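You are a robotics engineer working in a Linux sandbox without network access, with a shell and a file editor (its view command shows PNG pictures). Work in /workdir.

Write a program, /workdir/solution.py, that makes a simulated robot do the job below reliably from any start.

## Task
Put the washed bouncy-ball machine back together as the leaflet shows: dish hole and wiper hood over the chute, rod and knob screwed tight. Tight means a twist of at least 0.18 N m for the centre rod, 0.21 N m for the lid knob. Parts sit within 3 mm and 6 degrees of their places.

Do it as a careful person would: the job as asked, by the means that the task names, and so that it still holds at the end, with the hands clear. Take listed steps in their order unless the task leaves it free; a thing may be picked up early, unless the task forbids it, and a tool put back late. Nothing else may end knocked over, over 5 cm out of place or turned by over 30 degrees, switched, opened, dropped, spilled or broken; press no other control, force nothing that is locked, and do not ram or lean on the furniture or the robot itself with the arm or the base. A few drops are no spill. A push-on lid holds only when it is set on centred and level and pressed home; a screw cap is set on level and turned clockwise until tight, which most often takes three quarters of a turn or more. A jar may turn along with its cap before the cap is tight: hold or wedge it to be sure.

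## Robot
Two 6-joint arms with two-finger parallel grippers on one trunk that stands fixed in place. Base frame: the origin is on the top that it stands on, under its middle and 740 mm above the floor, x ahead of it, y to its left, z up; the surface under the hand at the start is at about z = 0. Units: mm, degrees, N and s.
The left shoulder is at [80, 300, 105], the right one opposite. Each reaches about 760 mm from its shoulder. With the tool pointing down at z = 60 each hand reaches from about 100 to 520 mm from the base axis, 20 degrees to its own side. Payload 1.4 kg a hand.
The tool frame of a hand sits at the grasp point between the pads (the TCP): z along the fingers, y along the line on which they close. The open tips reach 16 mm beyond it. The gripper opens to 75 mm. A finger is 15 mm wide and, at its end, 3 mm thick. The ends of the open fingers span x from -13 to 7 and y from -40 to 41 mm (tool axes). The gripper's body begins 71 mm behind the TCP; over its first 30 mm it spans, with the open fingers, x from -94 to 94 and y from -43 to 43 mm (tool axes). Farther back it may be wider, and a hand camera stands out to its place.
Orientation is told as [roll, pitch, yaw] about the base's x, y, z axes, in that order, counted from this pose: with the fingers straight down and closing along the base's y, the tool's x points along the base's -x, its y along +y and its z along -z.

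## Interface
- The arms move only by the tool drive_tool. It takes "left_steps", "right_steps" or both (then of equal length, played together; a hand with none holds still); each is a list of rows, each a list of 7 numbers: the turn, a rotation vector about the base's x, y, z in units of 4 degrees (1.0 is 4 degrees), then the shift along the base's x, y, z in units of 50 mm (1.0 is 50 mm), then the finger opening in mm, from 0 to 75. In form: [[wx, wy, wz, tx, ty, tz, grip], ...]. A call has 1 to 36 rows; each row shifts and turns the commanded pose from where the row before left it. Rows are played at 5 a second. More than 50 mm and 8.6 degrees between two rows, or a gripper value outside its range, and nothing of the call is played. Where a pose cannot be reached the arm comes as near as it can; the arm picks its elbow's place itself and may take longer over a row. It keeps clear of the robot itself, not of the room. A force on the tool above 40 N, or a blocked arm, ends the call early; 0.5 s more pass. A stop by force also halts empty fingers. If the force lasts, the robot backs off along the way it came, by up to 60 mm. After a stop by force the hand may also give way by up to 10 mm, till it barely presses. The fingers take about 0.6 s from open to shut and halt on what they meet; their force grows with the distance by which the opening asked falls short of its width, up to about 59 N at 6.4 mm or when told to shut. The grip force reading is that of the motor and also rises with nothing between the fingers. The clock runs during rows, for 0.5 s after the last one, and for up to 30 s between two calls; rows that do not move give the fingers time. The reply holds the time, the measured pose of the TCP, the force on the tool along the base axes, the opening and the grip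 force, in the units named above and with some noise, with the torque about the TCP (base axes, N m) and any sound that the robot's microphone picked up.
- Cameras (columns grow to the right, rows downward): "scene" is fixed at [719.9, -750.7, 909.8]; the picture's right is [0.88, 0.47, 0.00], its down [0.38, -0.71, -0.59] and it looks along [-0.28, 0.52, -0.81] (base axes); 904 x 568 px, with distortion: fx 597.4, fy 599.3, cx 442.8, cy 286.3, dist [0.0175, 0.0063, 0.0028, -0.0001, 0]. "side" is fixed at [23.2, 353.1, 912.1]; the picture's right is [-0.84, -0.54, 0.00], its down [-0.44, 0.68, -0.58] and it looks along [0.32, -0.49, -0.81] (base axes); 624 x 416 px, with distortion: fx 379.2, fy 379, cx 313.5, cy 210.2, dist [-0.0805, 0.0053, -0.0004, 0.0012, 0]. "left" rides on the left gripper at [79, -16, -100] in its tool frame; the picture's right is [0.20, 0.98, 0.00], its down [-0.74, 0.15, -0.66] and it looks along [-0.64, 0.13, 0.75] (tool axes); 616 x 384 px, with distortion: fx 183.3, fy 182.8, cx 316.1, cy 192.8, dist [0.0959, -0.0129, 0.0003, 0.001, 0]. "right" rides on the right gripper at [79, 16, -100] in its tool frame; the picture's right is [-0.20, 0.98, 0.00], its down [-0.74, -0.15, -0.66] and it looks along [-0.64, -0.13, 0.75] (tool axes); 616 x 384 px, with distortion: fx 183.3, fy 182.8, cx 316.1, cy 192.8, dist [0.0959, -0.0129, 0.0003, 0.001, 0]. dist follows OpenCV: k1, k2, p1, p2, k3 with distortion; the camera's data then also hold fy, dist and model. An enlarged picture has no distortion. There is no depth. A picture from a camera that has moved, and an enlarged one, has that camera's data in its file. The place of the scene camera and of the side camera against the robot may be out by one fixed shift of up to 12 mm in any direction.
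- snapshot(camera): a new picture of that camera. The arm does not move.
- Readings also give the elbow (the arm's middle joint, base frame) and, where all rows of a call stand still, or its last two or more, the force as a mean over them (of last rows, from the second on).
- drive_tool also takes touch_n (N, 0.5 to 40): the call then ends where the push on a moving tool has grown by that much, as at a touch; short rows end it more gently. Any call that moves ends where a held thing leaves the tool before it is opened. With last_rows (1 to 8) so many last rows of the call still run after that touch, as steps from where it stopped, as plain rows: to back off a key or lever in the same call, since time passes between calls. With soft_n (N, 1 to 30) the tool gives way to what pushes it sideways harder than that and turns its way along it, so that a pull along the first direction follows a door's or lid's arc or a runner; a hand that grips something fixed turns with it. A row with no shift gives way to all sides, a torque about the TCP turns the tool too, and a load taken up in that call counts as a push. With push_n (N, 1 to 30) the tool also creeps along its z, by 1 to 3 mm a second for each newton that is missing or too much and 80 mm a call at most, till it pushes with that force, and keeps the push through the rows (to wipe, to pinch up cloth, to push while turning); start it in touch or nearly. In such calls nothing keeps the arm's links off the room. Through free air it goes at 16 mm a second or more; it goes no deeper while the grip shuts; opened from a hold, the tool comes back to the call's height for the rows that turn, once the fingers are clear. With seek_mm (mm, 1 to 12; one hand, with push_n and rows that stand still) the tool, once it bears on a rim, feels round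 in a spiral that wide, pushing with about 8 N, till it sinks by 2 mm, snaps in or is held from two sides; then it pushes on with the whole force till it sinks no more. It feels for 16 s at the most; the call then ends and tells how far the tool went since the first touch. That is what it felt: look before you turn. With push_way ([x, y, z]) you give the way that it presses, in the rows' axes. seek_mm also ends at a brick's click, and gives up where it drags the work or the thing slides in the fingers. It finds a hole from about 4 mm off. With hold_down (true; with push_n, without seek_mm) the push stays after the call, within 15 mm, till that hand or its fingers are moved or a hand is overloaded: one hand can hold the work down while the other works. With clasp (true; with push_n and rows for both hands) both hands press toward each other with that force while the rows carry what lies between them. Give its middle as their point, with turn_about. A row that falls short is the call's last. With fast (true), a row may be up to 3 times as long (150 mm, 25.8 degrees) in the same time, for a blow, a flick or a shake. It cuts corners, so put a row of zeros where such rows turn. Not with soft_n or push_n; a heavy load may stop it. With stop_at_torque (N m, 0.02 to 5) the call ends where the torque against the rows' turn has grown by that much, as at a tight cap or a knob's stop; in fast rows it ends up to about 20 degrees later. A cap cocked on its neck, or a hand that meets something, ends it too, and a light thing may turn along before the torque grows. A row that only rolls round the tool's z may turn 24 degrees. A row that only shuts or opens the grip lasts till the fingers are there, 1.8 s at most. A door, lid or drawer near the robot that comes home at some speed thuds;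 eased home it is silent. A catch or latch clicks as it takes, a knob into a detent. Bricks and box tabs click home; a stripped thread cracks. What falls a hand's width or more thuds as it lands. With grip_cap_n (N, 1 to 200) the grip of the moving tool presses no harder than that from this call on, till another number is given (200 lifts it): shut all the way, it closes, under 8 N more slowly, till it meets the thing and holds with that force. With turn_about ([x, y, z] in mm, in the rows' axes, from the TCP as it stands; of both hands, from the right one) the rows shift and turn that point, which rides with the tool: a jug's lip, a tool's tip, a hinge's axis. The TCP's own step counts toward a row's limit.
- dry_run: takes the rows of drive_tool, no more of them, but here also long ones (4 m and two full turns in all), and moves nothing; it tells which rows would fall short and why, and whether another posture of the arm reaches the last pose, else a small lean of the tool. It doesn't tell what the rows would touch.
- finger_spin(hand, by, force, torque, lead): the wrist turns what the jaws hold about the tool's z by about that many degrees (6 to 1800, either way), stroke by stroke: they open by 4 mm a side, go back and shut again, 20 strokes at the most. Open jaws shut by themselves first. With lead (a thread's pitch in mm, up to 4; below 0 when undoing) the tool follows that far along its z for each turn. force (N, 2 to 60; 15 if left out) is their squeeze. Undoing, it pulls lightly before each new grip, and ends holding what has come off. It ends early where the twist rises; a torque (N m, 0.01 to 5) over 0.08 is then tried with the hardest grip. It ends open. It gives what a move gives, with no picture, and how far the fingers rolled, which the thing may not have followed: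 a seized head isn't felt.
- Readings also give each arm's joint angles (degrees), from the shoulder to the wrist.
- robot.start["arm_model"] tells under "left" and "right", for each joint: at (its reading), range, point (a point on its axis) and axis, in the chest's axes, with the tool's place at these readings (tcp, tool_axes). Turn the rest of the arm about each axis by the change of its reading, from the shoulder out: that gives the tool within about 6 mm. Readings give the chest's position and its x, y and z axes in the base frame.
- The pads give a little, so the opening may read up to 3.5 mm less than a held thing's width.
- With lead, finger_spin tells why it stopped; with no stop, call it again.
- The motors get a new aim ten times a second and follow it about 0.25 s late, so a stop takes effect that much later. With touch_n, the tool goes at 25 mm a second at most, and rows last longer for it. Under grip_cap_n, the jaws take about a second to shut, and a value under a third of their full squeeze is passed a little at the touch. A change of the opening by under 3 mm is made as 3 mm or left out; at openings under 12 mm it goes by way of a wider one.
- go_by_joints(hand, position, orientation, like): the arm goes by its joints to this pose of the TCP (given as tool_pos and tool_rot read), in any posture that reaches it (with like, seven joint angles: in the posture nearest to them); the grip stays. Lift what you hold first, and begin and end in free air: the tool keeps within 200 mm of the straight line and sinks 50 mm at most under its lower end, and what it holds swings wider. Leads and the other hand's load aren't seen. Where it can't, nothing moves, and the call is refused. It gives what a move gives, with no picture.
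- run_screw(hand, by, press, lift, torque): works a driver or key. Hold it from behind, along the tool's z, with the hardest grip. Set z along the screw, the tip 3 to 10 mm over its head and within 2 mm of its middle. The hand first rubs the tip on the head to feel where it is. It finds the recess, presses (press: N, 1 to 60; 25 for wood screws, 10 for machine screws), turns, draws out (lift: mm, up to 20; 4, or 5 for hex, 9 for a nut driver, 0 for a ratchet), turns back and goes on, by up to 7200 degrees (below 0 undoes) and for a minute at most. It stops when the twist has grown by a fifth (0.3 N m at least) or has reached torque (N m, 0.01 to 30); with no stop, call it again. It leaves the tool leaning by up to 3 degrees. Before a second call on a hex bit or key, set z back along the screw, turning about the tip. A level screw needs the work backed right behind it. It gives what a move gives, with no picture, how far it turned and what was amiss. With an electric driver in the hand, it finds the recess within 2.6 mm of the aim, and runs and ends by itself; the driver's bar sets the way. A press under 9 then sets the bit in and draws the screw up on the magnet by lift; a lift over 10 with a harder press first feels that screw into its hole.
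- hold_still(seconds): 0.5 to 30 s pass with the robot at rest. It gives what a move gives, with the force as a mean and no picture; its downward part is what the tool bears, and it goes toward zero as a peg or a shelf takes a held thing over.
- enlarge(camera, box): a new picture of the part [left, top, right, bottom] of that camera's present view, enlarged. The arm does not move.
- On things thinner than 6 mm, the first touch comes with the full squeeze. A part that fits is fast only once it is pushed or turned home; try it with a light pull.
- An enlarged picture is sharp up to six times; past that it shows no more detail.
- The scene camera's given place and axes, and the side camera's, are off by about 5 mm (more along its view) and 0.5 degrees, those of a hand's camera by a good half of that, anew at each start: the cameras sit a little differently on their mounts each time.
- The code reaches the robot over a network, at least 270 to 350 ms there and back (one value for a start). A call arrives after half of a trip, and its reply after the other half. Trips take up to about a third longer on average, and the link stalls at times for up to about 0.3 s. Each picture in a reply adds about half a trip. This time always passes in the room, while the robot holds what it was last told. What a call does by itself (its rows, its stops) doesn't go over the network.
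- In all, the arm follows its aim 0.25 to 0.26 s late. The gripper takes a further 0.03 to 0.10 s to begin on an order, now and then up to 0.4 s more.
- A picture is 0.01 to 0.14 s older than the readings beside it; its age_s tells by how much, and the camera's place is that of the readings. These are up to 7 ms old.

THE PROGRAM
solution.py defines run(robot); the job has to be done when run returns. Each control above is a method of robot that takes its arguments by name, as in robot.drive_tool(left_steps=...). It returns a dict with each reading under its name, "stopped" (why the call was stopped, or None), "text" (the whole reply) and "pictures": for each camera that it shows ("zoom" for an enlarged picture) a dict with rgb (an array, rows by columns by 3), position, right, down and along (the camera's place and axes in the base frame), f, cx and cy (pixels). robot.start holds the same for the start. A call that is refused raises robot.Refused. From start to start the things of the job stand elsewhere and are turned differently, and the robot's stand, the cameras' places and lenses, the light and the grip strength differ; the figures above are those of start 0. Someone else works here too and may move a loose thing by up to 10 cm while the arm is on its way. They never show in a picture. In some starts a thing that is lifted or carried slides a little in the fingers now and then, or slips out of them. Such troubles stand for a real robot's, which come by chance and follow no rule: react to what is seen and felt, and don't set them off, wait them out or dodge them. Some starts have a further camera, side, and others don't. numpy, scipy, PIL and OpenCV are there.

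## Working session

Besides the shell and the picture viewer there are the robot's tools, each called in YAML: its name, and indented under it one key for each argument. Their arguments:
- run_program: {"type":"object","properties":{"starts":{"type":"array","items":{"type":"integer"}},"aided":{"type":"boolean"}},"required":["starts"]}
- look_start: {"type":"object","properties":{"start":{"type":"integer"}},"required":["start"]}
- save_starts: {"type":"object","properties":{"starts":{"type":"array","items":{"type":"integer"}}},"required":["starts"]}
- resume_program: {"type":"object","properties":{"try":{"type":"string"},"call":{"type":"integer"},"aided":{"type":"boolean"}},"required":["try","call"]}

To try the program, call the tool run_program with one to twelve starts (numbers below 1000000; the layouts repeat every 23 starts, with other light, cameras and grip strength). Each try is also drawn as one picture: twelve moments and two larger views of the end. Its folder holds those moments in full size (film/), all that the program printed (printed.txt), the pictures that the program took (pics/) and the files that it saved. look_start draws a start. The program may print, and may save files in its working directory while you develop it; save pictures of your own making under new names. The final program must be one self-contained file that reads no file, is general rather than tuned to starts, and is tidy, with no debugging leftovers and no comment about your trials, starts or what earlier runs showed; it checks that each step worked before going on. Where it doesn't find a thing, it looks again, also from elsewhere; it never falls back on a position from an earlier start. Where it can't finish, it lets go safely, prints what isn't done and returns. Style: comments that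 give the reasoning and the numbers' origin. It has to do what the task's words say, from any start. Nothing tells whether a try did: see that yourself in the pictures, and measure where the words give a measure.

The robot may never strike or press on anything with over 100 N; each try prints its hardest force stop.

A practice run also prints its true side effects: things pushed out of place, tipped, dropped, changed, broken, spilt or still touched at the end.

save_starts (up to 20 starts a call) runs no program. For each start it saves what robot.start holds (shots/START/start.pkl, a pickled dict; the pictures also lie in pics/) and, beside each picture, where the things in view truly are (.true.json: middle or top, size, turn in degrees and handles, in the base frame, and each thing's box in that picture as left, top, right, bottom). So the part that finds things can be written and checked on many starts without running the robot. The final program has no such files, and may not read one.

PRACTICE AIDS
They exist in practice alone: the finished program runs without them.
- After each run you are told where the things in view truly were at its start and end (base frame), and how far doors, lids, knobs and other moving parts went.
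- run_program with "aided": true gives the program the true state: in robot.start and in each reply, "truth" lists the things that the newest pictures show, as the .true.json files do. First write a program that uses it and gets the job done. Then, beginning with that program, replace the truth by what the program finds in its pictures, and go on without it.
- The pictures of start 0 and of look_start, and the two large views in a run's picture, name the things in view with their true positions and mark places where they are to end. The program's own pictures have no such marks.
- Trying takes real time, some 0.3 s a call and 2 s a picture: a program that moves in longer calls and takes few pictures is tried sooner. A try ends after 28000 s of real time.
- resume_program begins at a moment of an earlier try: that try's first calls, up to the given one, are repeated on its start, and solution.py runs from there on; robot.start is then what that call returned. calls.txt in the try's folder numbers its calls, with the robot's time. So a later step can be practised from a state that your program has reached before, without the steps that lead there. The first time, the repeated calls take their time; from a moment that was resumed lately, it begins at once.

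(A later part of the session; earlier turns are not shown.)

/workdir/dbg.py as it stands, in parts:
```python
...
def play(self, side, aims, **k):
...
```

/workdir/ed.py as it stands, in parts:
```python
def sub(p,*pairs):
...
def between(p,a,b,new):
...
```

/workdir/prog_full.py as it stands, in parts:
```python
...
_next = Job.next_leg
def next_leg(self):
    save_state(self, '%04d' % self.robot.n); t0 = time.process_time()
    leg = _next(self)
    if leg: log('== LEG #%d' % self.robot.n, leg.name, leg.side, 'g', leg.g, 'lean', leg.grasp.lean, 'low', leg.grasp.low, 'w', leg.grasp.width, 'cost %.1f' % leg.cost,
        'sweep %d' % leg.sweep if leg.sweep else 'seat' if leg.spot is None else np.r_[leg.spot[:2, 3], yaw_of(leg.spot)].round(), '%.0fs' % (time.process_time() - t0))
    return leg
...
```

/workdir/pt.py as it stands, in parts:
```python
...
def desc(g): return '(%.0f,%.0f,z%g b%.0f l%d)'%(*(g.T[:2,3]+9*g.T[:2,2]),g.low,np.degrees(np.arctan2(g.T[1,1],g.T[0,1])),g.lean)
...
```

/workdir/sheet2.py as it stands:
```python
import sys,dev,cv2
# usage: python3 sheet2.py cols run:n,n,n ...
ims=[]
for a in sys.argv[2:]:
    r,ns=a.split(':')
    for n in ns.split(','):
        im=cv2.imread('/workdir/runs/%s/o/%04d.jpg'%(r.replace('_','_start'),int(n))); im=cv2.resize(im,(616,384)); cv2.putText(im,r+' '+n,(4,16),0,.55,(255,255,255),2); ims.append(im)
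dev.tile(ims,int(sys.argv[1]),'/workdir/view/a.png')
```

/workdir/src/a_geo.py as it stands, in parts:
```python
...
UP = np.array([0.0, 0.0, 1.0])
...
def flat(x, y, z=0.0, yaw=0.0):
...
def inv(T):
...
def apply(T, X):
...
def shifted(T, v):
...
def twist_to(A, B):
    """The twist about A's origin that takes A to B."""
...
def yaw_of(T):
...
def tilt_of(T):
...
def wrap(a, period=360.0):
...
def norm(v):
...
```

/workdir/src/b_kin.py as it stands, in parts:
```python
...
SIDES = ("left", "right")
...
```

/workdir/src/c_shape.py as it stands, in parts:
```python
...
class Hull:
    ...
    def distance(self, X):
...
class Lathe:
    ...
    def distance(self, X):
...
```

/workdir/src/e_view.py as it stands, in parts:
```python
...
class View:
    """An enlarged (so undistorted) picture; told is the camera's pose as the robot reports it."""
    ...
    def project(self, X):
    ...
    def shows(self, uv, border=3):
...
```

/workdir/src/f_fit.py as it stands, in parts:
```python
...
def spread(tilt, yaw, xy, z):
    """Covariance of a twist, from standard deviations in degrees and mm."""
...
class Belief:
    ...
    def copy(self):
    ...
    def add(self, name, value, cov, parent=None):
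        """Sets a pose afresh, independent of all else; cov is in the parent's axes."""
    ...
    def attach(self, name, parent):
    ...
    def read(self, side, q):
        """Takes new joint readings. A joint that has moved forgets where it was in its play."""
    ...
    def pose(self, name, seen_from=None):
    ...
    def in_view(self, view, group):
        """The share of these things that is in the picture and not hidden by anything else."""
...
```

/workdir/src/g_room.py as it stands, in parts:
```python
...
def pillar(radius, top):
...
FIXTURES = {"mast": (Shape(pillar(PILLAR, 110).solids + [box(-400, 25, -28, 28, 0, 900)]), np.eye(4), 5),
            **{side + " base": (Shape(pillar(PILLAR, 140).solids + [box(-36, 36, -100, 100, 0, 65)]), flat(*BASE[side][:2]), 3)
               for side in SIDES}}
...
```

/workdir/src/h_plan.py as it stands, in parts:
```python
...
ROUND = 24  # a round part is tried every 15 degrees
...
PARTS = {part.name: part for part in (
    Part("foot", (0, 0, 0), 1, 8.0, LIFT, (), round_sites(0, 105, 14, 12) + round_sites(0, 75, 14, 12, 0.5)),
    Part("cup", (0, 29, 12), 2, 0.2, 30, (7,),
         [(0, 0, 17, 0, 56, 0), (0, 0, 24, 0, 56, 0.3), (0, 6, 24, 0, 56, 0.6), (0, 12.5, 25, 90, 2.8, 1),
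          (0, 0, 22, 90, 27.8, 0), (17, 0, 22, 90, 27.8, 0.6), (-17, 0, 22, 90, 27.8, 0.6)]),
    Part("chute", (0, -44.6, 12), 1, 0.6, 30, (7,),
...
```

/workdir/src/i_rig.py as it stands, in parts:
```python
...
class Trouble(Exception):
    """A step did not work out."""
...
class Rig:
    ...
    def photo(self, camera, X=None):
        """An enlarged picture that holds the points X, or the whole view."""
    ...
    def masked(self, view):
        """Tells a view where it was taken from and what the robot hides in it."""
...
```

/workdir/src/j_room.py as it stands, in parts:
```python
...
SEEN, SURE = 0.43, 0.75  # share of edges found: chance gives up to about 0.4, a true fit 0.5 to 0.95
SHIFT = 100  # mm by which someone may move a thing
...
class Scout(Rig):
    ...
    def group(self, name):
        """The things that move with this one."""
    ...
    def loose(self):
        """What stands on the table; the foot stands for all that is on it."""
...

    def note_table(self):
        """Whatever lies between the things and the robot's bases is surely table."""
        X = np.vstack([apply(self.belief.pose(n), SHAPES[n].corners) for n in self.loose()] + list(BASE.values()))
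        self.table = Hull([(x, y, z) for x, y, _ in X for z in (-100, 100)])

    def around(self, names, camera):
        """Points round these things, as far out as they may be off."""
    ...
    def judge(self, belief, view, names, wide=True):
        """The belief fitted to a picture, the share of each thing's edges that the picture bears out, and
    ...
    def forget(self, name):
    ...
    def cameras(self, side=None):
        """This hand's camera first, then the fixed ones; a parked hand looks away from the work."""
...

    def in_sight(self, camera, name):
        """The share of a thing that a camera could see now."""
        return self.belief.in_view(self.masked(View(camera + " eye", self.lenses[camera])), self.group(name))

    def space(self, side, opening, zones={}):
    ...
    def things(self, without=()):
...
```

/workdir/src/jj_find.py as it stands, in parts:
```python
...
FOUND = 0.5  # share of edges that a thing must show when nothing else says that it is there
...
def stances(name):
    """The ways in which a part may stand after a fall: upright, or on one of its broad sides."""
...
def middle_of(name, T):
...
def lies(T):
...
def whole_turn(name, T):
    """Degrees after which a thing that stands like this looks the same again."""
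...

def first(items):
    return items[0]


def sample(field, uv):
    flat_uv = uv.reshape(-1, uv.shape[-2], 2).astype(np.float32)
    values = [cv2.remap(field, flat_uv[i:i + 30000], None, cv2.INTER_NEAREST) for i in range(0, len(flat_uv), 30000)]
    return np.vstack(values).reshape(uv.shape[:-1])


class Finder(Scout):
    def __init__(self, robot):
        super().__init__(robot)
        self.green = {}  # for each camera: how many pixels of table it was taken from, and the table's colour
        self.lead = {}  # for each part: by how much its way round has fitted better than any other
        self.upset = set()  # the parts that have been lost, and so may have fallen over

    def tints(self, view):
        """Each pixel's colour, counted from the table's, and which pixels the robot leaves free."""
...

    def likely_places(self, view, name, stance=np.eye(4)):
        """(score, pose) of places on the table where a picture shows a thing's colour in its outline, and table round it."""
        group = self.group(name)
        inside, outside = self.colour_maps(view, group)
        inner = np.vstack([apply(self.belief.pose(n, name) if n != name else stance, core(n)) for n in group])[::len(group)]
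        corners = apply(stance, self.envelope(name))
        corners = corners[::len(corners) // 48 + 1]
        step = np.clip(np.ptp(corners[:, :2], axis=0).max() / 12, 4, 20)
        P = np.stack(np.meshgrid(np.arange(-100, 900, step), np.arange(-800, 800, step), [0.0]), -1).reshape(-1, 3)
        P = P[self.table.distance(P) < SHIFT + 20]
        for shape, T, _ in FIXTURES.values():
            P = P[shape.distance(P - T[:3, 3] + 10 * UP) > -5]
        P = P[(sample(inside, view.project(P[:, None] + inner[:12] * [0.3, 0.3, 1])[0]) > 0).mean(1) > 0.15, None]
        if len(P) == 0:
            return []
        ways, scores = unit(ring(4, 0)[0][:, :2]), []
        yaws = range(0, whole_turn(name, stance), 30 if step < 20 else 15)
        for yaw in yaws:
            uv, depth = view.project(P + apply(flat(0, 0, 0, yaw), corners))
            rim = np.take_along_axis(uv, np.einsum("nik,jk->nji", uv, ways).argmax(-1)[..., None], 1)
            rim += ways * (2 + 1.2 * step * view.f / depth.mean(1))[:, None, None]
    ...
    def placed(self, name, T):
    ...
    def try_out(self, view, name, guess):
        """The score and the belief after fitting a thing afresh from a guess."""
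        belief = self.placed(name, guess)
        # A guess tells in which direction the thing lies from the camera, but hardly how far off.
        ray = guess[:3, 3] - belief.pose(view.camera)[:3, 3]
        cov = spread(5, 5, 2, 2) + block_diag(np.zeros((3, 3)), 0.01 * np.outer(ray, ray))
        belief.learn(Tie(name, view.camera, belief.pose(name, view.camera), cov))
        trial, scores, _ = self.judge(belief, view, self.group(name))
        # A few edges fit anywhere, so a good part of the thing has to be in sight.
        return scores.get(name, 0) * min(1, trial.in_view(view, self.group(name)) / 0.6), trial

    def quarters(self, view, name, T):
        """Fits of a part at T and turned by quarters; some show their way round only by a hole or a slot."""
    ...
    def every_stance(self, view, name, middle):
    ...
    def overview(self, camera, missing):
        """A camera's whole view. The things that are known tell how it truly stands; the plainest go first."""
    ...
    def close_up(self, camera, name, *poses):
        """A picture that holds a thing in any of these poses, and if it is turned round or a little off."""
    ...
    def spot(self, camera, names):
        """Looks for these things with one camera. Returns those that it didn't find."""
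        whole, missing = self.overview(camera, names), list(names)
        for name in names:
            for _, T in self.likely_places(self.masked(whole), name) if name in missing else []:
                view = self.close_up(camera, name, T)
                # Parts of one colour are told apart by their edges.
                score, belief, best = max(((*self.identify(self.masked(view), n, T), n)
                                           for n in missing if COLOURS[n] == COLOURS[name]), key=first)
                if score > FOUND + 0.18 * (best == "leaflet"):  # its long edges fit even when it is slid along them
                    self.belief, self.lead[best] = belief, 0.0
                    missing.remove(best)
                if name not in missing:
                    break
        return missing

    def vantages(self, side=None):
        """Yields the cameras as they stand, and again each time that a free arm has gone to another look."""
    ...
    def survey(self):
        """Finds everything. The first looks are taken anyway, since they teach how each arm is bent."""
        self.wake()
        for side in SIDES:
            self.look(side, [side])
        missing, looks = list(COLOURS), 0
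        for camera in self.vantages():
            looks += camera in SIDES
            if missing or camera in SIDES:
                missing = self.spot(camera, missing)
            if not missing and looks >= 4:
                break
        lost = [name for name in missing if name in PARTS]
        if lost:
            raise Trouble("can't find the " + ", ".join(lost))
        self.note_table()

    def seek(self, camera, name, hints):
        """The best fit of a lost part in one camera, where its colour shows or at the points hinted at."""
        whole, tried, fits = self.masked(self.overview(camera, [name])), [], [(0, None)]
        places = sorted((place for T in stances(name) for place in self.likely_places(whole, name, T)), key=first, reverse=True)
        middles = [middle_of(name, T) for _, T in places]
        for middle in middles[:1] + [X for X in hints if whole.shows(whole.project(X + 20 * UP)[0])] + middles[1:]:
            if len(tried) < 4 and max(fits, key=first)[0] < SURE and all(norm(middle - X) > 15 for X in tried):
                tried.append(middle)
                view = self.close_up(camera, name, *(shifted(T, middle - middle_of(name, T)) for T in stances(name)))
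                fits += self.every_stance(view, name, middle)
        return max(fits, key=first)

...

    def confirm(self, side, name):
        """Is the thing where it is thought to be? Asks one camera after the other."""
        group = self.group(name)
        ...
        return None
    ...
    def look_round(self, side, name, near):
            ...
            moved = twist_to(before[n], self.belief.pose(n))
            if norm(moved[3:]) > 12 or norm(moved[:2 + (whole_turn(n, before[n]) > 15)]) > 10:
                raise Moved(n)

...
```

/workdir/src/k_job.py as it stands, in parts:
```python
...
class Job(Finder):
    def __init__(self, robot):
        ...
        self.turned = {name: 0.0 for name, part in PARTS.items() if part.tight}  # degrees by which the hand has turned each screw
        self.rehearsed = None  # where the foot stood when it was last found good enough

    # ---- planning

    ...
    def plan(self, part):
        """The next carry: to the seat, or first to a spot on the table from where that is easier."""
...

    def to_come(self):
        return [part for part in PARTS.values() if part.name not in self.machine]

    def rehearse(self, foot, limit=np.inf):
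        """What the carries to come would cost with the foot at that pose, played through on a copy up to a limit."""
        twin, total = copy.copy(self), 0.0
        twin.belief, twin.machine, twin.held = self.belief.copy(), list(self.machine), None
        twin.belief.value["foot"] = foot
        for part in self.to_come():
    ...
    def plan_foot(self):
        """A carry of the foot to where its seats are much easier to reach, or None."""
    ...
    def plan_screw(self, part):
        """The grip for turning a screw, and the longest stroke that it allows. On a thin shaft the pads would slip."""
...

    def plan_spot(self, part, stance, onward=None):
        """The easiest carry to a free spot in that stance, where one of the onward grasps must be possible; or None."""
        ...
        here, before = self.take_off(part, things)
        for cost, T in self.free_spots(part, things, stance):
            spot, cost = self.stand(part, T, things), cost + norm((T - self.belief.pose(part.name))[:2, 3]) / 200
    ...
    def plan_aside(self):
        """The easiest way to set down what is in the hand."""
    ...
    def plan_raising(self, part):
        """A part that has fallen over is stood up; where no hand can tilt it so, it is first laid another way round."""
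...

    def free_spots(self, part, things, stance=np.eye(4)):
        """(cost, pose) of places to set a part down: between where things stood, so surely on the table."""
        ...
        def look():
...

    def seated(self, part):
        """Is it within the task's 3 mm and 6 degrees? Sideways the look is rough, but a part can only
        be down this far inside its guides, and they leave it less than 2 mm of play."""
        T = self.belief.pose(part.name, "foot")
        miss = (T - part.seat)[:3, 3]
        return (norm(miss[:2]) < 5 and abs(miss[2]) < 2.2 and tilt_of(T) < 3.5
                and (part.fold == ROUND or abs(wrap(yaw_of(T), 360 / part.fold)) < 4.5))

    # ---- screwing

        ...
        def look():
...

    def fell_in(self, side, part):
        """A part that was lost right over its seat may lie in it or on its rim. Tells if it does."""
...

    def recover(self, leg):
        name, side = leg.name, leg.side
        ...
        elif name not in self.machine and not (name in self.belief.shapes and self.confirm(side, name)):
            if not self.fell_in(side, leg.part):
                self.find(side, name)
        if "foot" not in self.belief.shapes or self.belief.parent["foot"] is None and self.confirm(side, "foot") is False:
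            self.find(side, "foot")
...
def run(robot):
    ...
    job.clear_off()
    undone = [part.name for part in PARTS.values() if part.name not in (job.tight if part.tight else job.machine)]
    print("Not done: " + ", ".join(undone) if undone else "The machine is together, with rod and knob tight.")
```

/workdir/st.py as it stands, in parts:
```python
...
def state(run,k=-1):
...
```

```bash
cd /workdir; cat > /tmp/t.py <<'E'
exec(open('ed.py').read())
# --- finder
sub('jj_find','''def first(items):
    return items[0]
''','''def first(items):
    return items[0]


def off_robot(X):
    """Which of these points on the table are clear of the robot's own feet, whose grey passes for steel."""
    return np.all([shape.distance(X - T[:3, 3] + 10 * UP) > -5 for shape, T, _ in FIXTURES.values()], 0)
''')
sub('jj_find','''        P = P[self.table.distance(P) < SHIFT + 20]
        for shape, T, _ in FIXTURES.values():
            P = P[shape.distance(P - T[:3, 3] + 10 * UP) > -5]
''','''        P = P[(self.table.distance(P) < SHIFT + 20) & off_robot(P)]
''')
sub('jj_find','''        # A few edges fit anywhere, so a good part of the thing has to be in sight.
        return scores.get(name, 0) * min(1, trial.in_view(view, self.group(name)) / 0.6), trial
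''','''        # A few edges fit anywhere, so a good part of the thing has to be in sight.
        share = trial.in_view(view, self.group(name)) * off_robot(middle_of(name, trial.pose(name))[None])[0]
        return scores.get(name, 0) * min(1, share / 0.6), trial
''')
sub('jj_find','''        self.upset = set()  # the parts that have been lost, and so may have fallen over
''','''        self.upset = set()  # the parts that have been lost, and so may have fallen over
        self.witness = {}  # for each thing that has only been found by one fair fit: the camera that did it
''')
sub('jj_find','''        whole, missing = self.overview(camera, names), list(names)
        for name in names:
''','''        whole, missing = self.overview(camera, names), list(names)
        for name in [n for n, witness in self.witness.items() if witness != camera and self.in_sight(camera, [n]) > 0.6]:
            there = self.look(camera, [name])[name]
            if there is not None:
                del self.witness[name]
            if there is False:
                self.forget(name)
                missing.append(name)
        for name in list(missing):
''')
sub('jj_find','''                    missing.remove(best)
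''','''                    self.witness.update({best: camera} if score < SURE else {})
                    missing.remove(best)
''')
sub('jj_find','''            if missing or camera in SIDES:
                missing = self.spot(camera, missing)
            if not missing and looks >= 4:
                break
''','''            if missing or self.witness or camera in SIDES:
                missing = self.spot(camera, missing)
            if not missing and looks >= (8 if self.witness else 4):
                break
''')
between('jj_find','    def seek(self','    def confirm(self','''    def in_seat(self, camera, name):
        """Fits of a part in its seat and on its rims, if it was lost right over them."""
        part, T = PARTS[name], self.belief.pose(name, "foot")
        if name in self.machine or norm((T - part.seat)[:2, 3]) > 30:
            return
        view = self.photo(camera, self.around(self.machine, camera) + UP * part.shape.high[2] / 2)
        for h in (0, *part.gates):
            guess = self.placed(name, np.eye(4))
            guess.add(name, flat(*part.seat[:2, 3], part.seat[2, 3] + h, yaw_of(T)), spread(3, 4, 3, 3), "foot")
            trial, scores, _ = self.judge(guess, view, self.machine + [name])
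            # The seat's own edges may pass for some of the part's.
            yield scores.get(name, 0) * min(1, trial.in_view(view, [name]) / 0.4) - 0.05, trial

    def seek(self, camera, name, hints):
        """The best fit of a lost part in one camera, where its colour shows or at the points hinted at."""
        whole, tried = self.masked(self.overview(camera, [name])), []
        fits = [(0, None), *self.in_seat(camera, name)]
        places = sorted((place for T in stances(name) for place in self.likely_places(whole, name, T)), key=first, reverse=True)
        middles = [middle_of(name, T) for _, T in places]
        for middle in middles[:1] + [X for X in hints if whole.shows(whole.project(X + 20 * UP)[0])] + middles[1:]:
            # Only what is in its seat stands inside the machine.
            taken = tried + [self.belief.pose("foot")[:3, 3]] * (name != "foot")
            if len(tried) < 4 and max(fits, key=first)[0] < SURE and all(
                    norm(middle - X) > apart for X, apart in zip(taken, [15] * len(tried) + [60])):
                tried.append(middle)
                view = self.close_up(camera, name, *(shifted(T, middle - middle_of(name, T)) for T in stances(name)))
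                fits += self.every_stance(view, name, middle)
        return max(fits, key=first)

    def find(self, side, name):
        """Looks till the evidence for one place is enough: one good fit, two fair ones, or one where the part was last."""
        clues = [(0.15 * (name in self.belief.shapes), middle_of(name, self.belief.pose(name)))]
        self.upset.add(name)
        for camera in self.vantages(side):
            score, belief = self.seek(camera, name, [X for _, X in clues])
            if score > FOUND:
                clues.append((score - SEEN, middle_of(name, belief.pose(name))))
                if sum(weight for weight, X in clues if norm(X - clues[-1][1]) < 20) > 0.22:
                    break
        else:
            raise Trouble("can't find the " + name)
        self.belief, self.lead[name] = belief, 0.0
        if belief.parent[name] and self.seated(PARTS[name]):
            self.machine.append(name)
        elif belief.parent[name]:
            belief.attach(name, None)
            del self.lead[name]

''')
print(open('ed.py').read())
E
python3 - < /tmp/t.py; sed -n '/def seek/,/def misjudged/p' src/jj_find.py | tail -22; cat src/i_rig.py
```

```text
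def sub(p,*pairs):
    s=open('/workdir/src/'+p+'.py').read()
    for a,b in zip(pairs[::2],pairs[1::2]):
        assert s.count(a)==1,(p,a,s.count(a))
        s=s.replace(a,b)
    open('/workdir/src/'+p+'.py','w').write(s)
def between(p,a,b,new):
    s=open('/workdir/src/'+p+'.py').read(); i=s.index(a); k=s.index(b,i) if b else len(s)
    open('/workdir/src/'+p+'.py','w').write(s[:i]+new+s[k:])

            raise Trouble("can't find the " + name)
        self.belief, self.lead[name] = belief, 0.0
        if belief.parent[name] and self.seated(PARTS[name]):
            self.machine.append(name)
        elif belief.parent[name]:
            belief.attach(name, None)
            del self.lead[name]

    def confirm(self, side, name):
        """Is the thing where it is thought to be? Asks one camera after the other."""
        group = self.group(name)
        for camera in self.cameras(side):
            if self.in_sight(camera, name) > 0.35:
                view = self.photo(camera, self.around(group, camera))
                there = self.see(view, group)[group[0]]
                if there:
                    self.misjudged(view, name)
                if there is not None:
                    return there
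        return None

    def misjudged(self, view, name):


# ---------------------------------------------------------------- the robot

class Trouble(Exception):
    """A step did not work out."""


class Moved(Trouble):
    """A thing was found in a new place, so the plan is out of date."""


def ease(count):
    return (1 - np.cos(np.pi * np.arange(1, count + 1) / count)) / 2


class Rig:
    """The arms and cameras. All poses that go in and out are true ones, not readings."""

    def __init__(self, robot):
        self.robot, self.belief, self.rng = robot, Belief(), np.random.default_rng(0)
        self.lenses, self.mounts = robot.start["pictures"], {side: [] for side in SIDES}
        self.aim = {side: tool_of(side, robot.start) for side in SIDES}
        self.lag = {side: np.zeros(6) for side in SIDES}
        self.held = None  # the leg under way, while its part is in the hand
        self.grip = {side: float(np.clip(robot.start[side + "_width"], 0, 75)) for side in SIDES}
        self.take(robot.start)
        for camera, picture in self.lenses.items():
            told = View(camera, picture).told
            # The spreads are the mounting errors that the task names.
            if camera in SIDES:
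                self.belief.add(camera + " eye", inv(self.aim[camera]) @ told, spread(0.2, 0.2, 3.2, 3.2), camera)
            else:
                self.belief.add(camera + " eye", told, spread(0.5, 0.5, 8, 8))

    def take(self, reply):
        self.reply = reply
        for side in SIDES:
            self.belief.read(side, solve_joints(side, tool_of(side, reply))[0])
            self.belief.shapes[side] = make_fingers(round(self.width(side)))

    def width(self, side):
        return self.reply[side + "_width"]

    def wrench(self, side):
        return np.r_[self.reply[side + "_wrist_torque"], self.reply[side + "_force"]]

    def holds(self, side):
        return self.held is not None and self.held.side == side

    def frames(self, side):
        return self.belief.linkage(side).frames(self.belief.q[side])

    def joints(self, side, T):
        q, room = self.belief.linkage(side).joints(T)
        if np.min(room) < 0:
            raise Trouble("out of the %s arm's reach" % side)
        return q

    # Rows count from the commanded pose (the aim), which the robot doesn't tell, so it is tracked here.

    def aim_for(self, side, q, press=0.0):
        """The aim under which the arm rests at q, its load borne, or pressed down by that many N."""
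        if self.holds(side):
            centre = chain(side, q)[6][:3, :3] @ apply(self.belief.value[self.held.name], self.held.part.shape.middle)
            force = UP * (self.held.part.weight - press)
            q = q + give(side, q, np.r_[np.cross(centre, force) / 1000, force])
        return twisted(chain(side, q)[6], self.lag[side])

    def note_lag(self, side):
        """At rest in free air: friction leaves the arm a little off its goal, so aim off by as much."""
        miss = twist_to(self.aim_for(side, self.belief.q[side]), self.aim[side])
        self.lag[side] = self.lag[side] + miss * (0.9 if norm(miss[3:]) > 2.5 else 0.6)

    def play(self, side, aims, **options):
        """Sends the aim through these poses, one a row. Returns why it was stopped, or None."""
        way = [self.aim[side]]
        for T in aims:
            start, d = way[-1], twist_to(way[-1], T)
            count = int(max(norm(d[:3]) / 8, norm(d[3:]) / 45)) + 1  # within the limits of a row
            way += [twisted(start, d * (k + 1) / count) for k in range(count)]
        rows = [[*map(float, twist_to(a, b) / [4, 4, 4, 50, 50, 50]), self.grip[side]] for a, b in zip(way, way[1:])]
        for i in range(0, len(rows), 36):
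            try:
                self.take(self.robot.drive_tool(**{side + "_steps": rows[i:i + 36]}, **options))
            except self.robot.Refused as refusal:
                raise Trouble("a move was refused: %s" % refusal) from None
            self.aim[side] = way[min(i + 36, len(rows))]
            stopped = self.reply["stopped"] or ("out of reach" if "out of reach" in self.reply["text"] else None)
            if stopped:
                # The aim is then left about where the tool got to.
                self.aim[side] = self.aim_for(side, self.belief.q[side])
                return stopped
        return None

    def move(self, side, stretches, free=True, press=0.0, **options):
        """Goes through lists of joint angles, halting after each so that the lagging arm cuts no corner."""
        off, aims = twist_to(self.aim_for(side, self.belief.q[side], press), self.aim[side]), []
        for qs in stretches:
            aims += [twisted(self.aim_for(side, q, press), off * (1 - t)) for q, t in zip(qs, ease(len(qs)))]
            aims, off = aims + aims[-1:], np.zeros(6)
        stopped = self.play(side, aims, **options)
        if free and not stopped:
            self.note_lag(side)
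        return stopped

    def glide(self, side, *goals, pace=8.0, **options):
        """Straight lines through these poses, at about pace mm a row, easing in and out."""
        stretches = []
        for start, T in zip((self.belief.pose(side), *goals), goals):
            d = twist_to(start, T)
            shares = ease(int(max(norm(d[3:]) / pace, norm(d[:3]) / 4)) + 3)
            stretches.append(self.joints(side, np.array([twisted(start, d * t) for t in shares])))
        stopped = self.move(side, stretches, **options)
        if stopped:
            raise Trouble("the %s hand was stopped: %s" % (side, stopped))

    def follow(self, side, corners):
        """Straight lines in joint angles; slower with a load."""
        stretches = []
        for a, b in zip(corners, corners[1:]):
            fine = chain(side, np.linspace(a, b, 20))[6]
            rates = np.array([twist_to(A, B) for A, B in zip(fine, fine[1:])]) * 19
            rows = max(np.linalg.norm(rates[:, 3:], axis=1).max() / 28, np.linalg.norm(rates[:, :3], axis=1).max() / 4.8)
            stretches.append(a + np.outer(ease(int(rows * (1.4 if self.holds(side) else 1)) + 3), b - a))
        return self.move(side, stretches)

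    def set_grip(self, side, opening, **options):
        self.grip[side] = float(opening)
        self.play(side, [self.aim[side]] * 3, **options)

    def photo(self, camera, X=None):
        """An enlarged picture that holds the points X, or the whole view."""
        lens, belief = self.lenses[camera], self.belief
        size = np.array(lens["rgb"].shape[1::-1], float)
        low, high = np.zeros(2), size
        if X is not None:
            x = apply(inv(belief.pose(camera + " eye")), X)
            x = np.clip(x[:, :2] / np.maximum(x[:, 2:], 10), -1.5, 1.5)
            k1, k2 = lens.get("dist", (0, 0))[:2]
            r2 = (x * x).sum(1, keepdims=True)
            uv = np.clip(x * (1 + k1 * r2 + k2 * r2 ** 2) * lens["f"] + [lens["cx"], lens["cy"]], 0, size)
            half = np.clip(((uv.max(0) - uv.min(0) + 8) / size).max(), 1 / 6, 1) * size / 2
            middle = np.clip((uv.max(0) + uv.min(0)) / 2, half, size - half)
            low, high = middle - half, middle + half
        reply = self.robot.enlarge(camera=camera, box=[int(round(v)) for v in (*low, *high)])
        view = View(camera + " eye", reply["pictures"]["zoom"])
        if camera in SIDES:
            # The arm creeps on a little after its last reading, which the picture's pose tells.
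            self.mounts[camera].append(inv(tool_of(camera, self.reply)) @ view.told)
            belief.read(camera, solve_joints(camera, view.told @ inv(np.mean(self.mounts[camera], 0)))[0])
        return self.masked(view)

    def masked(self, view):
        """Tells a view where it was taken from and what the robot hides in it."""
        view.T, balls = self.belief.pose(view.camera), [TRUNK + [0, 0, 0, 4]]
        for side in SIDES:
            frames = self.frames(side)
            hand = carried(frames[6], hand_balls(side, 75)[2 * len(FINGER):])
            balls += [carried(frames[k], b) for k, b in LINK_BALLS.items()]
            balls.append(hand[np.linalg.norm(hand[:, :3] - view.T[:3, 3], axis=1) > hand[:, 3] + 65])  # not the camera's bracket
        view.arms = np.vstack(balls)
        return view
```

```bash
cd /workdir; for f in runs/0{17,2}*/log.txt; do grep -n "driv.*left the tool" $f | while IFS=: read n rest; do echo "${f:5:14} $(head -n $n $f | grep -E '^(>> (pick|insert|put_down|tighten|release))' | tail -1 | cut -c4-40) | prev $(head -n $((n-1)) $f | grep driv | tail -1 | sed 's/ F .*//' | cut -c1-70) | $(echo $rest | sed 's/ F .*stopped in/ /' | cut -c1-70)"; done; done
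```

```text
017_start20/lo put_down #65 chute | prev   #64 t142 driv l n13  [468.3, -30.8, 78.0] | #66 t145 driv l n12 [472.5, -34.3, 145.8]  row 6 (left hand): the held
022_start41/lo insert #987 lid | prev   #986 t2128 driv r n13  [220.1, -400.4, 82.8] | #988 t2131 driv r n19 [244.1, -425.0, 164.1]  row 7 (right hand): the 
023_start76/lo insert #629 lid | prev   #630 t1544 driv l n16  [130.5, -166.9, 161.9] | #631 t1550 driv l n36 [215.5, -38.5, 368.7]  row 21 (left hand): the h
024_start74/lo  | prev   #972 t2429 driv l n7  [297.7, -86.2, 282.6] | #973 t2431 driv l n7 [295.2, -87.7, 295.0]  row 5 (left hand): the hel
025_start111/l pick #161 body | prev   #169 t440 driv r n3  [77.4, -83.9, 98.6] | #170 t443 driv r n12 [78.7, -77.9, 143.9]  row 11 (right hand): the he
025_start93/lo insert #162 body | prev   #161 t426 driv l n13  [552.7, 226.1, 123.9] | #163 t431 driv l n36 [502.0, 177.6, 290.3]  row 10 (left hand): the he
025_start95/lo pick #565 mechanism | prev   #577 t1360 driv l n3  [196.8, 311.6, 54.6] | #578 t1363 driv l n12 [194.3, 312.1, 92.4]  row 11 (left hand): the he
026_start124/l insert #116 chute | prev   #115 t283 driv r n12  [208.4, 178.3, 65.4] | #117 t288 driv r n12 [212.6, 184.3, 217.8]  row 10 (right hand): the h
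026_start124/l pick #219 mechanism | prev   #232 t546 driv r n3  [308.4, 207.2, 55.6] | #233 t549 driv r n12 [310.8, 212.5, 102.6]  row 10 (right hand): the h
026_start126/l pick #267 mechanism | prev   #277 t682 driv r n3  [525.4, -98.8, 55.8] | #278 t685 driv r n13 [529.9, -96.0, 99.1]  row 12 (right hand): the he
027_start127/l insert #155 body | prev   #154 t402 driv l n12  [511.1, -110.8, 114.1] | #156 t406 driv l n13 [521.3, -115.7, 256.9]  row 7 (left hand): the he
027_start128/l pick #67 foot | prev   #75 t194 driv l n3  [224.1, 351.0, 120.0] | #76 t198 driv l n12 [238.4, 353.0, 169.7]  row 12 (left hand): the hel
```

```bash
cd /workdir; cat > /tmp/t.py <<'E'
exec(open('ed.py').read())
between('jj_find','def off_robot(X):','def sample(','')
sub('jj_find','''    def likely_places(self''','''    def vacant(self, name, X):
        """Which of these points on the table are beside the machine and the robot's feet, whose grey passes for steel."""
        taken = [*FIXTURES.values(), *(thing for n, thing in self.things([name]).items() if n == "foot")]
        return np.all([shape.distance(apply(inv(T), X + 6 * UP)) > -4 for shape, T, _ in taken], 0)

    def likely_places(self''',
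'& off_robot(P)]','& self.vacant(name, P)]',
'* off_robot(middle_of(name, trial.pose(name))[None])[0]','* self.vacant(name, middle_of(name, trial.pose(name))[None])[0]',
'''            # Only what is in its seat stands inside the machine.
            taken = tried + [self.belief.pose("foot")[:3, 3]] * (name != "foot")
            if len(tried) < 4 and max(fits, key=first)[0] < SURE and all(
                    norm(middle - X) > apart for X, apart in zip(taken, [15] * len(tried) + [60])):
''','''            if len(tried) < 4 and max(fits, key=first)[0] < SURE and all(norm(middle - X) > 15 for X in tried):
''',
'if self.in_sight(camera, name) > 0.35:','if self.in_sight(camera, group) > 0.35:',
'''            if norm(moved[3:]) > 12 or norm(moved[:2 + (whole_turn(n, before[n]) > 15)]) > 10:
''','''            if n not in self.loose() or norm(moved[3:]) > 12 or norm(moved[:2 + (whole_turn(n, before[n]) > 15)]) > 10:
''')
sub('j_room','''    def in_sight(self, camera, name):
        """The share of a thing that a camera could see now."""
        return self.belief.in_view(self.masked(View(camera + " eye", self.lenses[camera])), self.group(name))
''','''    def in_sight(self, camera, names):
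        """The share of these things that a camera could see now."""
        return self.belief.in_view(self.masked(View(camera + " eye", self.lenses[camera])), names)
''','''    def note_table(self):''','''    def seated(self, part):
        """Is it within the task's 3 mm and 6 degrees? Sideways the look is rough, but a part can only
        be down this far inside its guides, and they leave it less than 2 mm of play."""
        T = self.belief.pose(part.name, "foot")
        miss = (T - part.seat)[:3, 3]
        return (norm(miss[:2]) < 5 and abs(miss[2]) < 2.2 and tilt_of(T) < 3.5
                and (part.fold == ROUND or abs(wrap(yaw_of(T), 360 / part.fold)) < 4.5))

    def note_table(self):''')
between('k_job','    def seated(self, part):','    # ---- screwing','')
between('k_job','    def fell_in(self','    def recover(','')
sub('k_job','''            if not self.fell_in(side, leg.part):
                self.find(side, name)
''','''            self.find(side, name)
''','''        for camera in self.cameras(side):
            view = self.photo(camera, self.around(self.machine, camera))
''','''        for camera in itertools.islice((camera for camera in self.vantages(side) if self.in_sight(camera, [name]) > 0.25), 3):
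            view = self.photo(camera, self.around(self.machine, camera))
''')
sub('k_job','''        twin, total = copy.copy(self), 0.0
        twin.belief, twin.machine, twin.held = self.belief.copy(), list(self.machine), None
''','''        twin, total = self.twin(), 0.0
''','''    def rehearse(self''','''    def twin(self):
        """A copy with empty hands, on which things can be thought elsewhere."""
        twin = copy.copy(self)
        twin.belief, twin.machine, twin.held = self.belief.copy(), list(self.machine), None
        return twin

    def rehearse(self''',
'''    def plan_spot(self, part, stance, onward=None):''','''    def plan_spot(self, part, stance, onward=None, zones={}):''',
'''self.free_spots(part, things, stance):''','''self.free_spots(part, {**things, **zones}, stance):''')
between('k_job','    def next_leg(self):','    def free_spots','''    def plan_step(self, part):
        if part.name in self.machine:
            return self.plan_screw(part)
        return self.plan_raising(part) if not self.held and lies(self.belief.pose(part.name)) else self.plan(part)

    def plan_clearing(self, part):
        """A carry that takes a neighbour out of the way of a part or of its seat, or None."""
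        ends, twin = [middle_of(n, self.belief.pose(n)) for n in (part.name, "foot")], self.twin()
        apart = lambda other: min(norm(middle_of(other.name, self.belief.pose(other.name)) - X) for X in ends)
        for other in sorted(set(self.to_come()) - {part}, key=apart):
            twin.forget(other.name)
            with contextlib.suppress(Stuck):
                twin.plan_step(part)
                for radius in (220, 160, 100):  # a leaning hand with its wrist needs up to 220 mm
                    leg = self.plan_spot(other, np.eye(4), zones={i: (pillar(radius, 10), pose(p=X), 0) for i, X in enumerate(ends)})
                    if leg:
                        return leg
        return None

    def next_leg(self):
        """What to do next, in the leaflet's order; None when all is done."""
        part = next((part for part in PARTS.values() if not self.done(part)), None)
        if self.held and self.held.part is not part:
            return self.plan_aside()
        foot = self.belief.pose("foot")
        # With the body on it, the machine is too heavy for a hand.
        if not self.held and "body" not in self.machine and (self.rehearsed is None or norm(twist_to(self.rehearsed, foot)) > 20):
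            leg = self.plan_foot()
            if leg:
                return leg
            self.rehearsed = foot
        try:
            return part and self.plan_step(part)
        except Stuck:
            leg = self.plan_aside() if self.held else self.plan_clearing(part)
            if leg:
                return leg
            if part.name in self.machine or part.name in self.doubted:
                raise
        # It may only seem to stand so badly.
        self.doubted.add(part.name)
        self.forget(part.name)
        self.find(None, part.name)
        return self.next_leg()

''')
sub('k_job','''        self.rehearsed = None  # where the foot stood when it was last found good enough
''','''        self.rehearsed = None  # where the foot stood when it was last found good enough
        self.doubted = set()  # the parts that have been sought afresh for want of a grasp
''','''    def to_come(self):''','''    def done(self, part):
        return part.name in (self.tight if part.tight else self.machine)

    def to_come(self):''',
'''    undone = [part.name for part in PARTS.values() if part.name not in (job.tight if part.tight else job.machine)]
''','''    undone = [part.name for part in PARTS.values() if not job.done(part)]
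''')
E
python3 - < /tmp/t.py; grep -n "in_sight\|fell_in" src/*.py dbg.py
cat > /tmp/t.py <<'E'
exec(open('st.py').read())
j=state('027_start130',-1); j.doubted=set(); j.witness={}
for k in range(3):
    t0=time.process_time(); leg=j.next_leg(); print(leg.name,leg.side,desc(leg.grasp),round(leg.cost,1),None if leg.spot is None else leg.spot[:2,3],time.process_time()-t0)
    if leg.spot is None: break
    j.belief.value[leg.name]=leg.spot
E
python3 - < /tmp/t.py
```

```text
src/j_room.py:125:    def in_sight(self, camera, names):
src/jj_find.py:216:        for name in [n for n, witness in self.witness.items() if witness != camera and self.in_sight(camera, [n]) > 0.6]:
src/jj_find.py:316:            if self.in_sight(camera, group) > 0.35:
src/k_job.py:393:        for camera in itertools.islice((camera for camera in self.vantages(side) if self.in_sight(camera, [name]) > 0.25), 3):
dbg.py:82:for _n in ('pick', 'insert', 'release', 'put_down', 'tighten', 'survey', 'find', 'fell_in', 'sway', 'approach', 'recover', 'next_leg', 'clear_off'):
rod right (0,0,z25 b0 l36) 2.6 [468.  12.] 3.4130049499999995
wiper right (0,0,z15 b180 l44) 2.9 None 0.06310076599999981
```

```bash
cd /workdir; grep -n -B6 -A8 "out of reach'" runs/027_start131/log.txt | cut -c1-330; grep -n -E "== LEG|!! TR|>> sway" runs/027_start137/log.txt | awk -F'#' '{print $0}' | cut -c1-110 | sed -n '/dish/p' | uniq -c | head -60 | awk '{printf "%s | ", $0} END {print ""}' | sed 's/  */ /g' | cut -c1-2500
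```

```text
890- see #736 right 0.7s glob 0.60/800  
891->> insert #736 globe
892->> approach #736 right  foot
893-  #737 t1804 driv r n36  [403.6, -178.6, 405.4] F [4.4, 0.9, 6.1] M [0.04, 0.1, 0.03] w 3.6  
894-  #738 t1808 driv r n15  [252.4, -84.4, 409.0] F [2.8, 0.1, 4.8] M [-0.05, 0.08, 0.04] w 3.6  
895-     TEXT right hand out of reach, approached as far as the arm can: row 12 (row 12: joint 4 at its end (1 is at the shoulder); short by 6.0 mm and 1.0 degrees)
896:!! TROUBLE in approach: Trouble('the right arm was stopped on its way: out of reach')
897->> recover #738 globe
898-  #739 t1810 driv r n6  [250.9, -83.6, 411.4] F [0.2, 0.7, 0.4] M [0.03, 0.07, -0.02] w 3.6  
899- see #740 right 1.2s glob 0.61/802  
900- see #741 scene 0.6s foot 0.81/182 ; chut 0.79/139; body 0.99/173; mech 0.74/94; dish 0.83/364; whee 0.83/183; wipe 0.83/397; rod 0.85/251 
901-== state 0741 at call 741
902->> next_leg #741
903-<< next_leg <<run_path>.Leg object at 0x7f014c8d47d0>
904-== LEG #741 globe right g 6 lean 52 low 82 w 4 cost 3.6 seat 0s
 1 420:== LEG #362 dish left g 133 lean 0 low 13 w 9.1 cost 5.4 [456. 444. 0.] 0s | 1 461:== LEG #391 dish left g 206 lean 28 low 13 w 9.1 cost 1.2 seat 0s | 1 512:>> sway #432 dish | 1 538:>> sway #457 dish | 1 566:>> sway #484 dish | 1 588:>> sway #505 dish | 1 612:>> sway #528 dish | 1 632:>> sway #547 dish | 1 641:>> sway #555 dish | 1 645:!! TROUBLE in insert: Trouble("the dish doesn't go in") | 1 653:== LEG #561 dish left g 206 lean 28 low 13 w 9.1 cost 3.3 seat 0s | 1 680:>> sway #585 dish | 1 704:>> sway #608 dish | 1 728:>> sway #631 dish | 1 752:>> sway #654 dish | 1 774:>> sway #675 dish | 1 790:>> sway #690 dish | 1 799:>> sway #698 dish | 1 803:!! TROUBLE in insert: Trouble("the dish doesn't go in") | 1 811:== LEG #704 dish left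 g 206 lean 28 low 13 w 9.1 cost 5.3 seat 1s | 1 840:>> sway #730 dish | 1 864:>> sway #753 dish | 1 882:>> sway #770 dish | 1 891:>> sway #778 dish | 1 915:>> sway #801 dish | 1 939:>> sway #824 dish | 1 963:>> sway #847 dish | 1 967:!! TROUBLE in insert: Trouble("the dish doesn't go in") | 1 975:== LEG #853 dish left g 206 lean 28 low 13 w 9.1 cost 7.3 seat 1s | 1 1005:>> sway #880 dish | 
```

```bash
cd /workdir; sed -n 490,545p runs/027_start137/log.txt | cut -c1-190; sed -n 995,1025p runs/027_start137/log.txt | cut -c1-190;  python3 sheet2.py 3 027_137:417,423,427,434,448,452
```

```text
 see #411 left 0.6s foot 0.42/211; cup 0.47/330 
  #412 t994 driv l n6  [282.7, 150.8, 215.7] F [1.4, 0.0, -0.7] M [-0.08, 0.07, 0.02] w 8.8  
 see #413 left 1.3s dish 0.57/368 ; foot 0.44/198; cup 0.66/320; body 0.77/215; mech 0.78/174 
  #414 t997 driv l n4  [283.3, 149.8, 215.4] F [0.8, 0.2, 0.0] M [-0.07, 0.06, -0.02] w 8.8  
  #415 t1000 driv l n11  [284.7, 150.1, 194.4] F [0.9, -0.2, 0.4] M [-0.05, 0.05, -0.03] w 8.8  
 see #416 left 1.4s dish 0.56/368 ; foot 0.42/135; cup 0.64/287; body 0.80/201; mech 0.81/203 
  #417 t1004 driv l n3  [284.5, 150.6, 189.9] F [1.2, -0.7, 0.4] M [-0.08, 0.07, 0.0] w 8.8  
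  #418 t1005 driv l n3  [284.7, 150.8, 186.9] F [0.1, -0.5, -0.4] M [-0.07, 0.09, -0.01] w 8.8  
  #419 t1007 driv l n3  [284.5, 149.8, 181.6] F [1.1, -0.3, -0.3] M [-0.01, 0.07, 0.03] w 8.8  
  #420 t1008 driv l n3  [285.0, 149.3, 177.3] F [1.0, -0.5, 0.1] M [-0.06, 0.04, 0.04] w 8.8  
  #421 t1010 driv l n3  [285.1, 149.8, 173.5] F [0.7, -1.8, -0.3] M [-0.05, 0.04, -0.01] w 8.8  
  #422 t1011 driv l n3  [285.5, 149.7, 168.9] F [1.3, -1.0, -0.1] M [-0.02, 0.07, 0.03] w 8.8  
  #423 t1013 driv l n3  [284.7, 150.3, 164.9] F [-0.1, -1.0, -0.6] M [-0.04, 0.04, 0.02] w 8.8  
  #424 t1014 driv l n3  [284.8, 149.9, 160.7] F [1.3, -1.3, 1.6] M [-0.03, 0.07, 0.0] w 8.8  
  #425 t1016 driv l n3  [284.6, 149.6, 156.3] F [1.2, -1.2, 0.3] M [-0.01, 0.08, -0.02] w 8.8  
  #426 t1017 driv l n3  [285.2, 149.9, 150.8] F [1.4, -1.1, 1.2] M [-0.03, 0.09, 0.03] w 8.8  
  #427 t1019 driv l n3  [284.7, 149.4, 146.9] F [1.1, -0.3, -0.2] M [-0.01, 0.09, 0.02] w 8.8  
  #428 t1020 driv l n3  [284.8, 149.9, 142.4] F [-1.5, -0.1, -1.9] M [-0.04, 0.02, 0.07] w 8.8  
 see #429 left 1.3s dish 0.58/354 ; foot 0.57/73; body 0.76/117; mech 0.66/210 
  #430 t1024 driv l n3  [284.2, 149.6, 138.2] F [0.7, 0.6, -0.2] M [-0.04, 0.09, 0.01] w 8.8  
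  #431 t1025 driv l n3  [284.6, 149.7, 137.9] F [1.7, -0.9, 1.3] M [0.11, 0.13, 0.06] w 8.8  
  #432 t1027 driv l n3  [284.4, 149.6, 137.9] F [0.7, -0.3, 5.0] M [0.13, 0.26, 0.03] w 8.8  
>> sway #432 dish   
  #433 t1033 driv l n28  [283.5, 148.7, 137.8] F [1.2, 1.3, 1.9] M [0.09, 0.06, 0.0] w 8.8  
  #434 t1038 driv l n20  [283.4, 150.8, 201.9] F [-1.1, 0.1, -3.0] M [-0.07, 0.02, 0.02] w 8.8  
 see #435 left 1.5s dish 0.57/363 ; foot 0.51/143; cup 0.70/308; body 0.80/206; mech 0.82/195 
  #436 t1043 driv l n9  [283.3, 150.4, 194.3] F [0.6, -1.2, 0.3] M [-0.06, 0.06, 0.01] w 8.8  
 see #437 left 1.1s dish 0.58/365 ; foot 0.46/132; cup 0.63/277; body 0.81/202; mech 0.81/202 
  #438 t1048 driv l n10  [284.0, 150.4, 194.4] F [0.9, -1.0, 0.0] M [-0.05, 0.06, -0.01] w 8.8  
 see #439 left 1.0s dish 0.56/364 ; foot 0.52/133; cup 0.71/278; body 0.83/201; mech 0.82/203 
  #440 t1052 driv l n10  [284.4, 150.0, 193.9] F [0.3, -1.2, -0.1] M [-0.03, 0.05, 0.0] w 8.8  
 see #441 left 1.2s dish 0.56/366 ; foot 0.47/134; cup 0.67/288; body 0.81/204; mech 0.82/204 
  #442 t1056 driv l n3  [285.0, 150.0, 191.0] F [1.5, -1.2, 1.2] M [-0.07, 0.01, 0.0] w 8.8  
  #443 t1057 driv l n3  [283.4, 150.3, 186.1] F [1.2, -0.3, 0.7] M [-0.09, 0.09, 0.0] w 8.8  
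  #444 t1059 driv l n3  [284.5, 149.9, 181.2] F [0.4, -1.6, -1.0] M [-0.06, 0.09, 0.01] w 8.8  
  #445 t1060 driv l n3  [284.1, 150.6, 176.4] F [0.8, -0.8, -0.4] M [-0.04, 0.06, 0.01] w 8.8  
  #446 t1062 driv l n3  [284.8, 149.6, 172.9] F [0.8, 0.1, 0.3] M [-0.03, 0.07, 0.03] w 8.8  
  #447 t1063 driv l n3  [284.2, 150.1, 168.8] F [0.2, -0.1, -0.6] M [-0.06, 0.09, -0.01] w 8.8  
  #448 t1065 driv l n3  [284.0, 150.2, 163.9] F [1.6, -0.1, -0.4] M [-0.03, 0.07, -0.02] w 8.8  
  #449 t1066 driv l n3  [284.5, 149.8, 159.7] F [1.4, -1.0, 0.0] M [-0.03, 0.1, 0.02] w 8.8  
  #450 t1068 driv l n3  [284.7, 150.0, 156.3] F [0.8, -1.9, 0.1] M [0.0, 0.06, 0.05] w 8.8  
  #451 t1069 driv l n3  [284.6, 149.4, 152.0] F [1.0, -1.9, 0.1] M [-0.07, 0.01, 0.0] w 8.8  
  #452 t1071 driv l n3  [284.4, 149.1, 146.6] F [0.3, -1.0, 0.1] M [-0.08, 0.02, 0.02] w 8.8  
  #453 t1072 driv l n3  [284.5, 149.5, 142.3] F [1.2, -1.4, 0.1] M [-0.01, 0.11, -0.01] w 8.8  
 see #454 left 1.4s dish 0.57/349 ; foot 0.53/72; body 0.80/116; mech 0.66/204 
  #455 t1076 driv l n3  [284.4, 149.1, 138.4] F [1.5, -0.5, -0.7] M [-0.03, 0.05, -0.02] w 8.8  
  #456 t1077 driv l n3  [284.6, 149.8, 138.0] F [-0.1, -0.5, 2.3] M [0.14, 0.13, 0.05] w 8.8  
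  #457 t1079 driv l n3  [284.7, 149.7, 137.7] F [0.5, -0.8, 5.7] M [0.18, 0.23, 0.04] w 8.8  
>> sway #457 dish   
  #458 t1085 driv l n28  [284.4, 149.0, 137.4] F [-0.4, -0.4, 1.6] M [0.07, 0.06, 0.01] w 8.8  
  #459 t1090 driv l n21  [284.2, 150.1, 202.2] F [-1.0, 0.8, -1.7] M [-0.05, 0.02, -0.01] w 8.8  
 see #460 left 1.8s dish 0.56/362 ; foot 0.54/145; cup 0.63/309; body 0.80/206; mech 0.81/193 
  #461 t1096 driv l n9  [284.1, 149.5, 195.0] F [2.2, 0.0, 0.6] M [-0.02, 0.05, -0.01] w 8.8  
 see #462 left 1.4s dish 0.56/365 ; foot 0.45/134; cup 0.77/280; body 0.80/202; mech 0.84/201 
  #463 t1101 driv l n10  [283.9, 149.2, 194.9] F [1.1, 0.4, -0.3] M [-0.03, 0.08, -0.04] w 8.8  
 see #464 left 1.4s dish 0.56/364 ; foot 0.52/133; cup 0.71/284; body 0.81/202; mech 0.84/202 
  #871 t1972 driv l n3  [298.8, 142.8, 159.8] F [1.4, -1.0, 0.6] M [-0.03, 0.07, 0.0] w 8.8  
  #872 t1974 driv l n3  [299.9, 142.8, 159.1] F [0.9, -1.5, 0.3] M [0.01, 0.05, -0.02] w 8.8  
  #873 t1975 driv l n3  [300.1, 142.4, 153.5] F [-0.8, 0.6, -0.3] M [0.0, 0.0, 0.01] w 8.8  
  #874 t1977 driv l n3  [300.5, 143.1, 148.5] F [0.5, -1.1, 0.1] M [-0.03, 0.01, -0.02] w 8.8  
  #875 t1978 driv l n3  [300.4, 142.8, 143.4] F [1.1, -0.8, 0.0] M [0.01, 0.0, 0.0] w 8.8  
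 see #876 left 1.4s dish 0.71/363 ; foot 0.75/77; body 0.79/133; mech 0.67/162 
  #877 t1982 driv l n3  [300.2, 143.0, 140.9] F [-0.2, -0.3, -0.3] M [0.03, 0.01, 0.05] w 8.8  
  #878 t1983 driv l n3  [300.2, 143.0, 137.2] F [0.3, -0.5, 0.2] M [-0.03, 0.01, 0.04] w 8.8  
  #879 t1985 driv l n3  [300.0, 141.9, 134.6] F [1.2, 0.0, 0.5] M [-0.05, 0.11, -0.08] w 8.8  
  #880 t1986 driv l n3  [300.0, 141.9, 130.9] F [1.2, 0.3, 0.7] M [-0.04, 0.1, 0.0] w 8.8  
>> sway #880 dish   
  #881 t1993 driv l n28  [299.7, 141.7, 130.3] F [-1.5, 0.5, 3.7] M [0.07, 0.06, 0.06] w 8.8  
 see #882 left 1.1s dish 0.70/351 ; foot 0.74/76; body 0.92/73; mech 0.82/159 
   dish 
>> release #882 dish
  #883 t1996 driv l n4  [300.6, 142.8, 130.4] F [0.0, 0.0, -0.1] M [0.02, -0.02, 0.03] w 8.8  
  #884 t1998 driv l n3  [300.3, 142.0, 130.6] F [0.3, -0.1, 0.7] M [0.02, 0.03, 0.02] w 15.6  
  #885 t2001 driv l n10  [299.7, 142.4, 169.2] F [-0.5, 0.7, -1.1] M [0.0, -0.04, -0.02] w 15.6  
  #886 t2003 driv l n4  [299.0, 143.0, 189.4] F [-0.6, 2.5, -1.3] M [0.01, -0.01, -0.03] w 15.6  
 see #887 left 0.5s foot 0.73/91 ; body 0.87/44; mech 0.88/104; dish 0.75/509 
   dish 
== state 0887 at call 887
>> next_leg #887
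<< next_leg <<run_path>.Leg object at 0x7f77725dac10>
== LEG #887 wheel left g 20 lean 28 low 14 w 28 cost 0.8 seat 0s
>> pick #887 wheel
>> approach #887 left  wheel
  #888 t2010 driv l n23  [167.9, 88.4, 189.6] F [-0.1, 0.5, -0.8] M [0.02, -0.01, 0.03] w 45.9  
 see #889 left 0.2s whee 0.91/618  
>> misjudged #889 left wheel lead 0.000 -> 0.091 False
 see #890 left 0.5s foot 0.00/0 [ WARN:0@0.015] global loadsave.cpp:275 findDecoder imread_('/workdir/runs/027_start137/o/0417.jpg'): can't open/read file: check file path/integrity
Traceback (most recent call last):
  File "/workdir/sheet2.py", line 7, in <module>
    im=cv2.imread('/workdir/runs/%s/o/%04d.jpg'%(r.replace('_','_start'),int(n))); im=cv2.resize(im,(616,384)); cv2.putText(im,r+' '+n,(4,16),0,.55,(255,255,255),2); ims.append(im)
                                                                                      ~~~~~~~~~~^^^^^^^^^^^^^^
cv2.error: OpenCV(4.12.0) /io/opencv/modules/imgproc/src/resize.cpp:4208: error: (-215:Assertion failed) !ssize.empty() in function 'resize'
```

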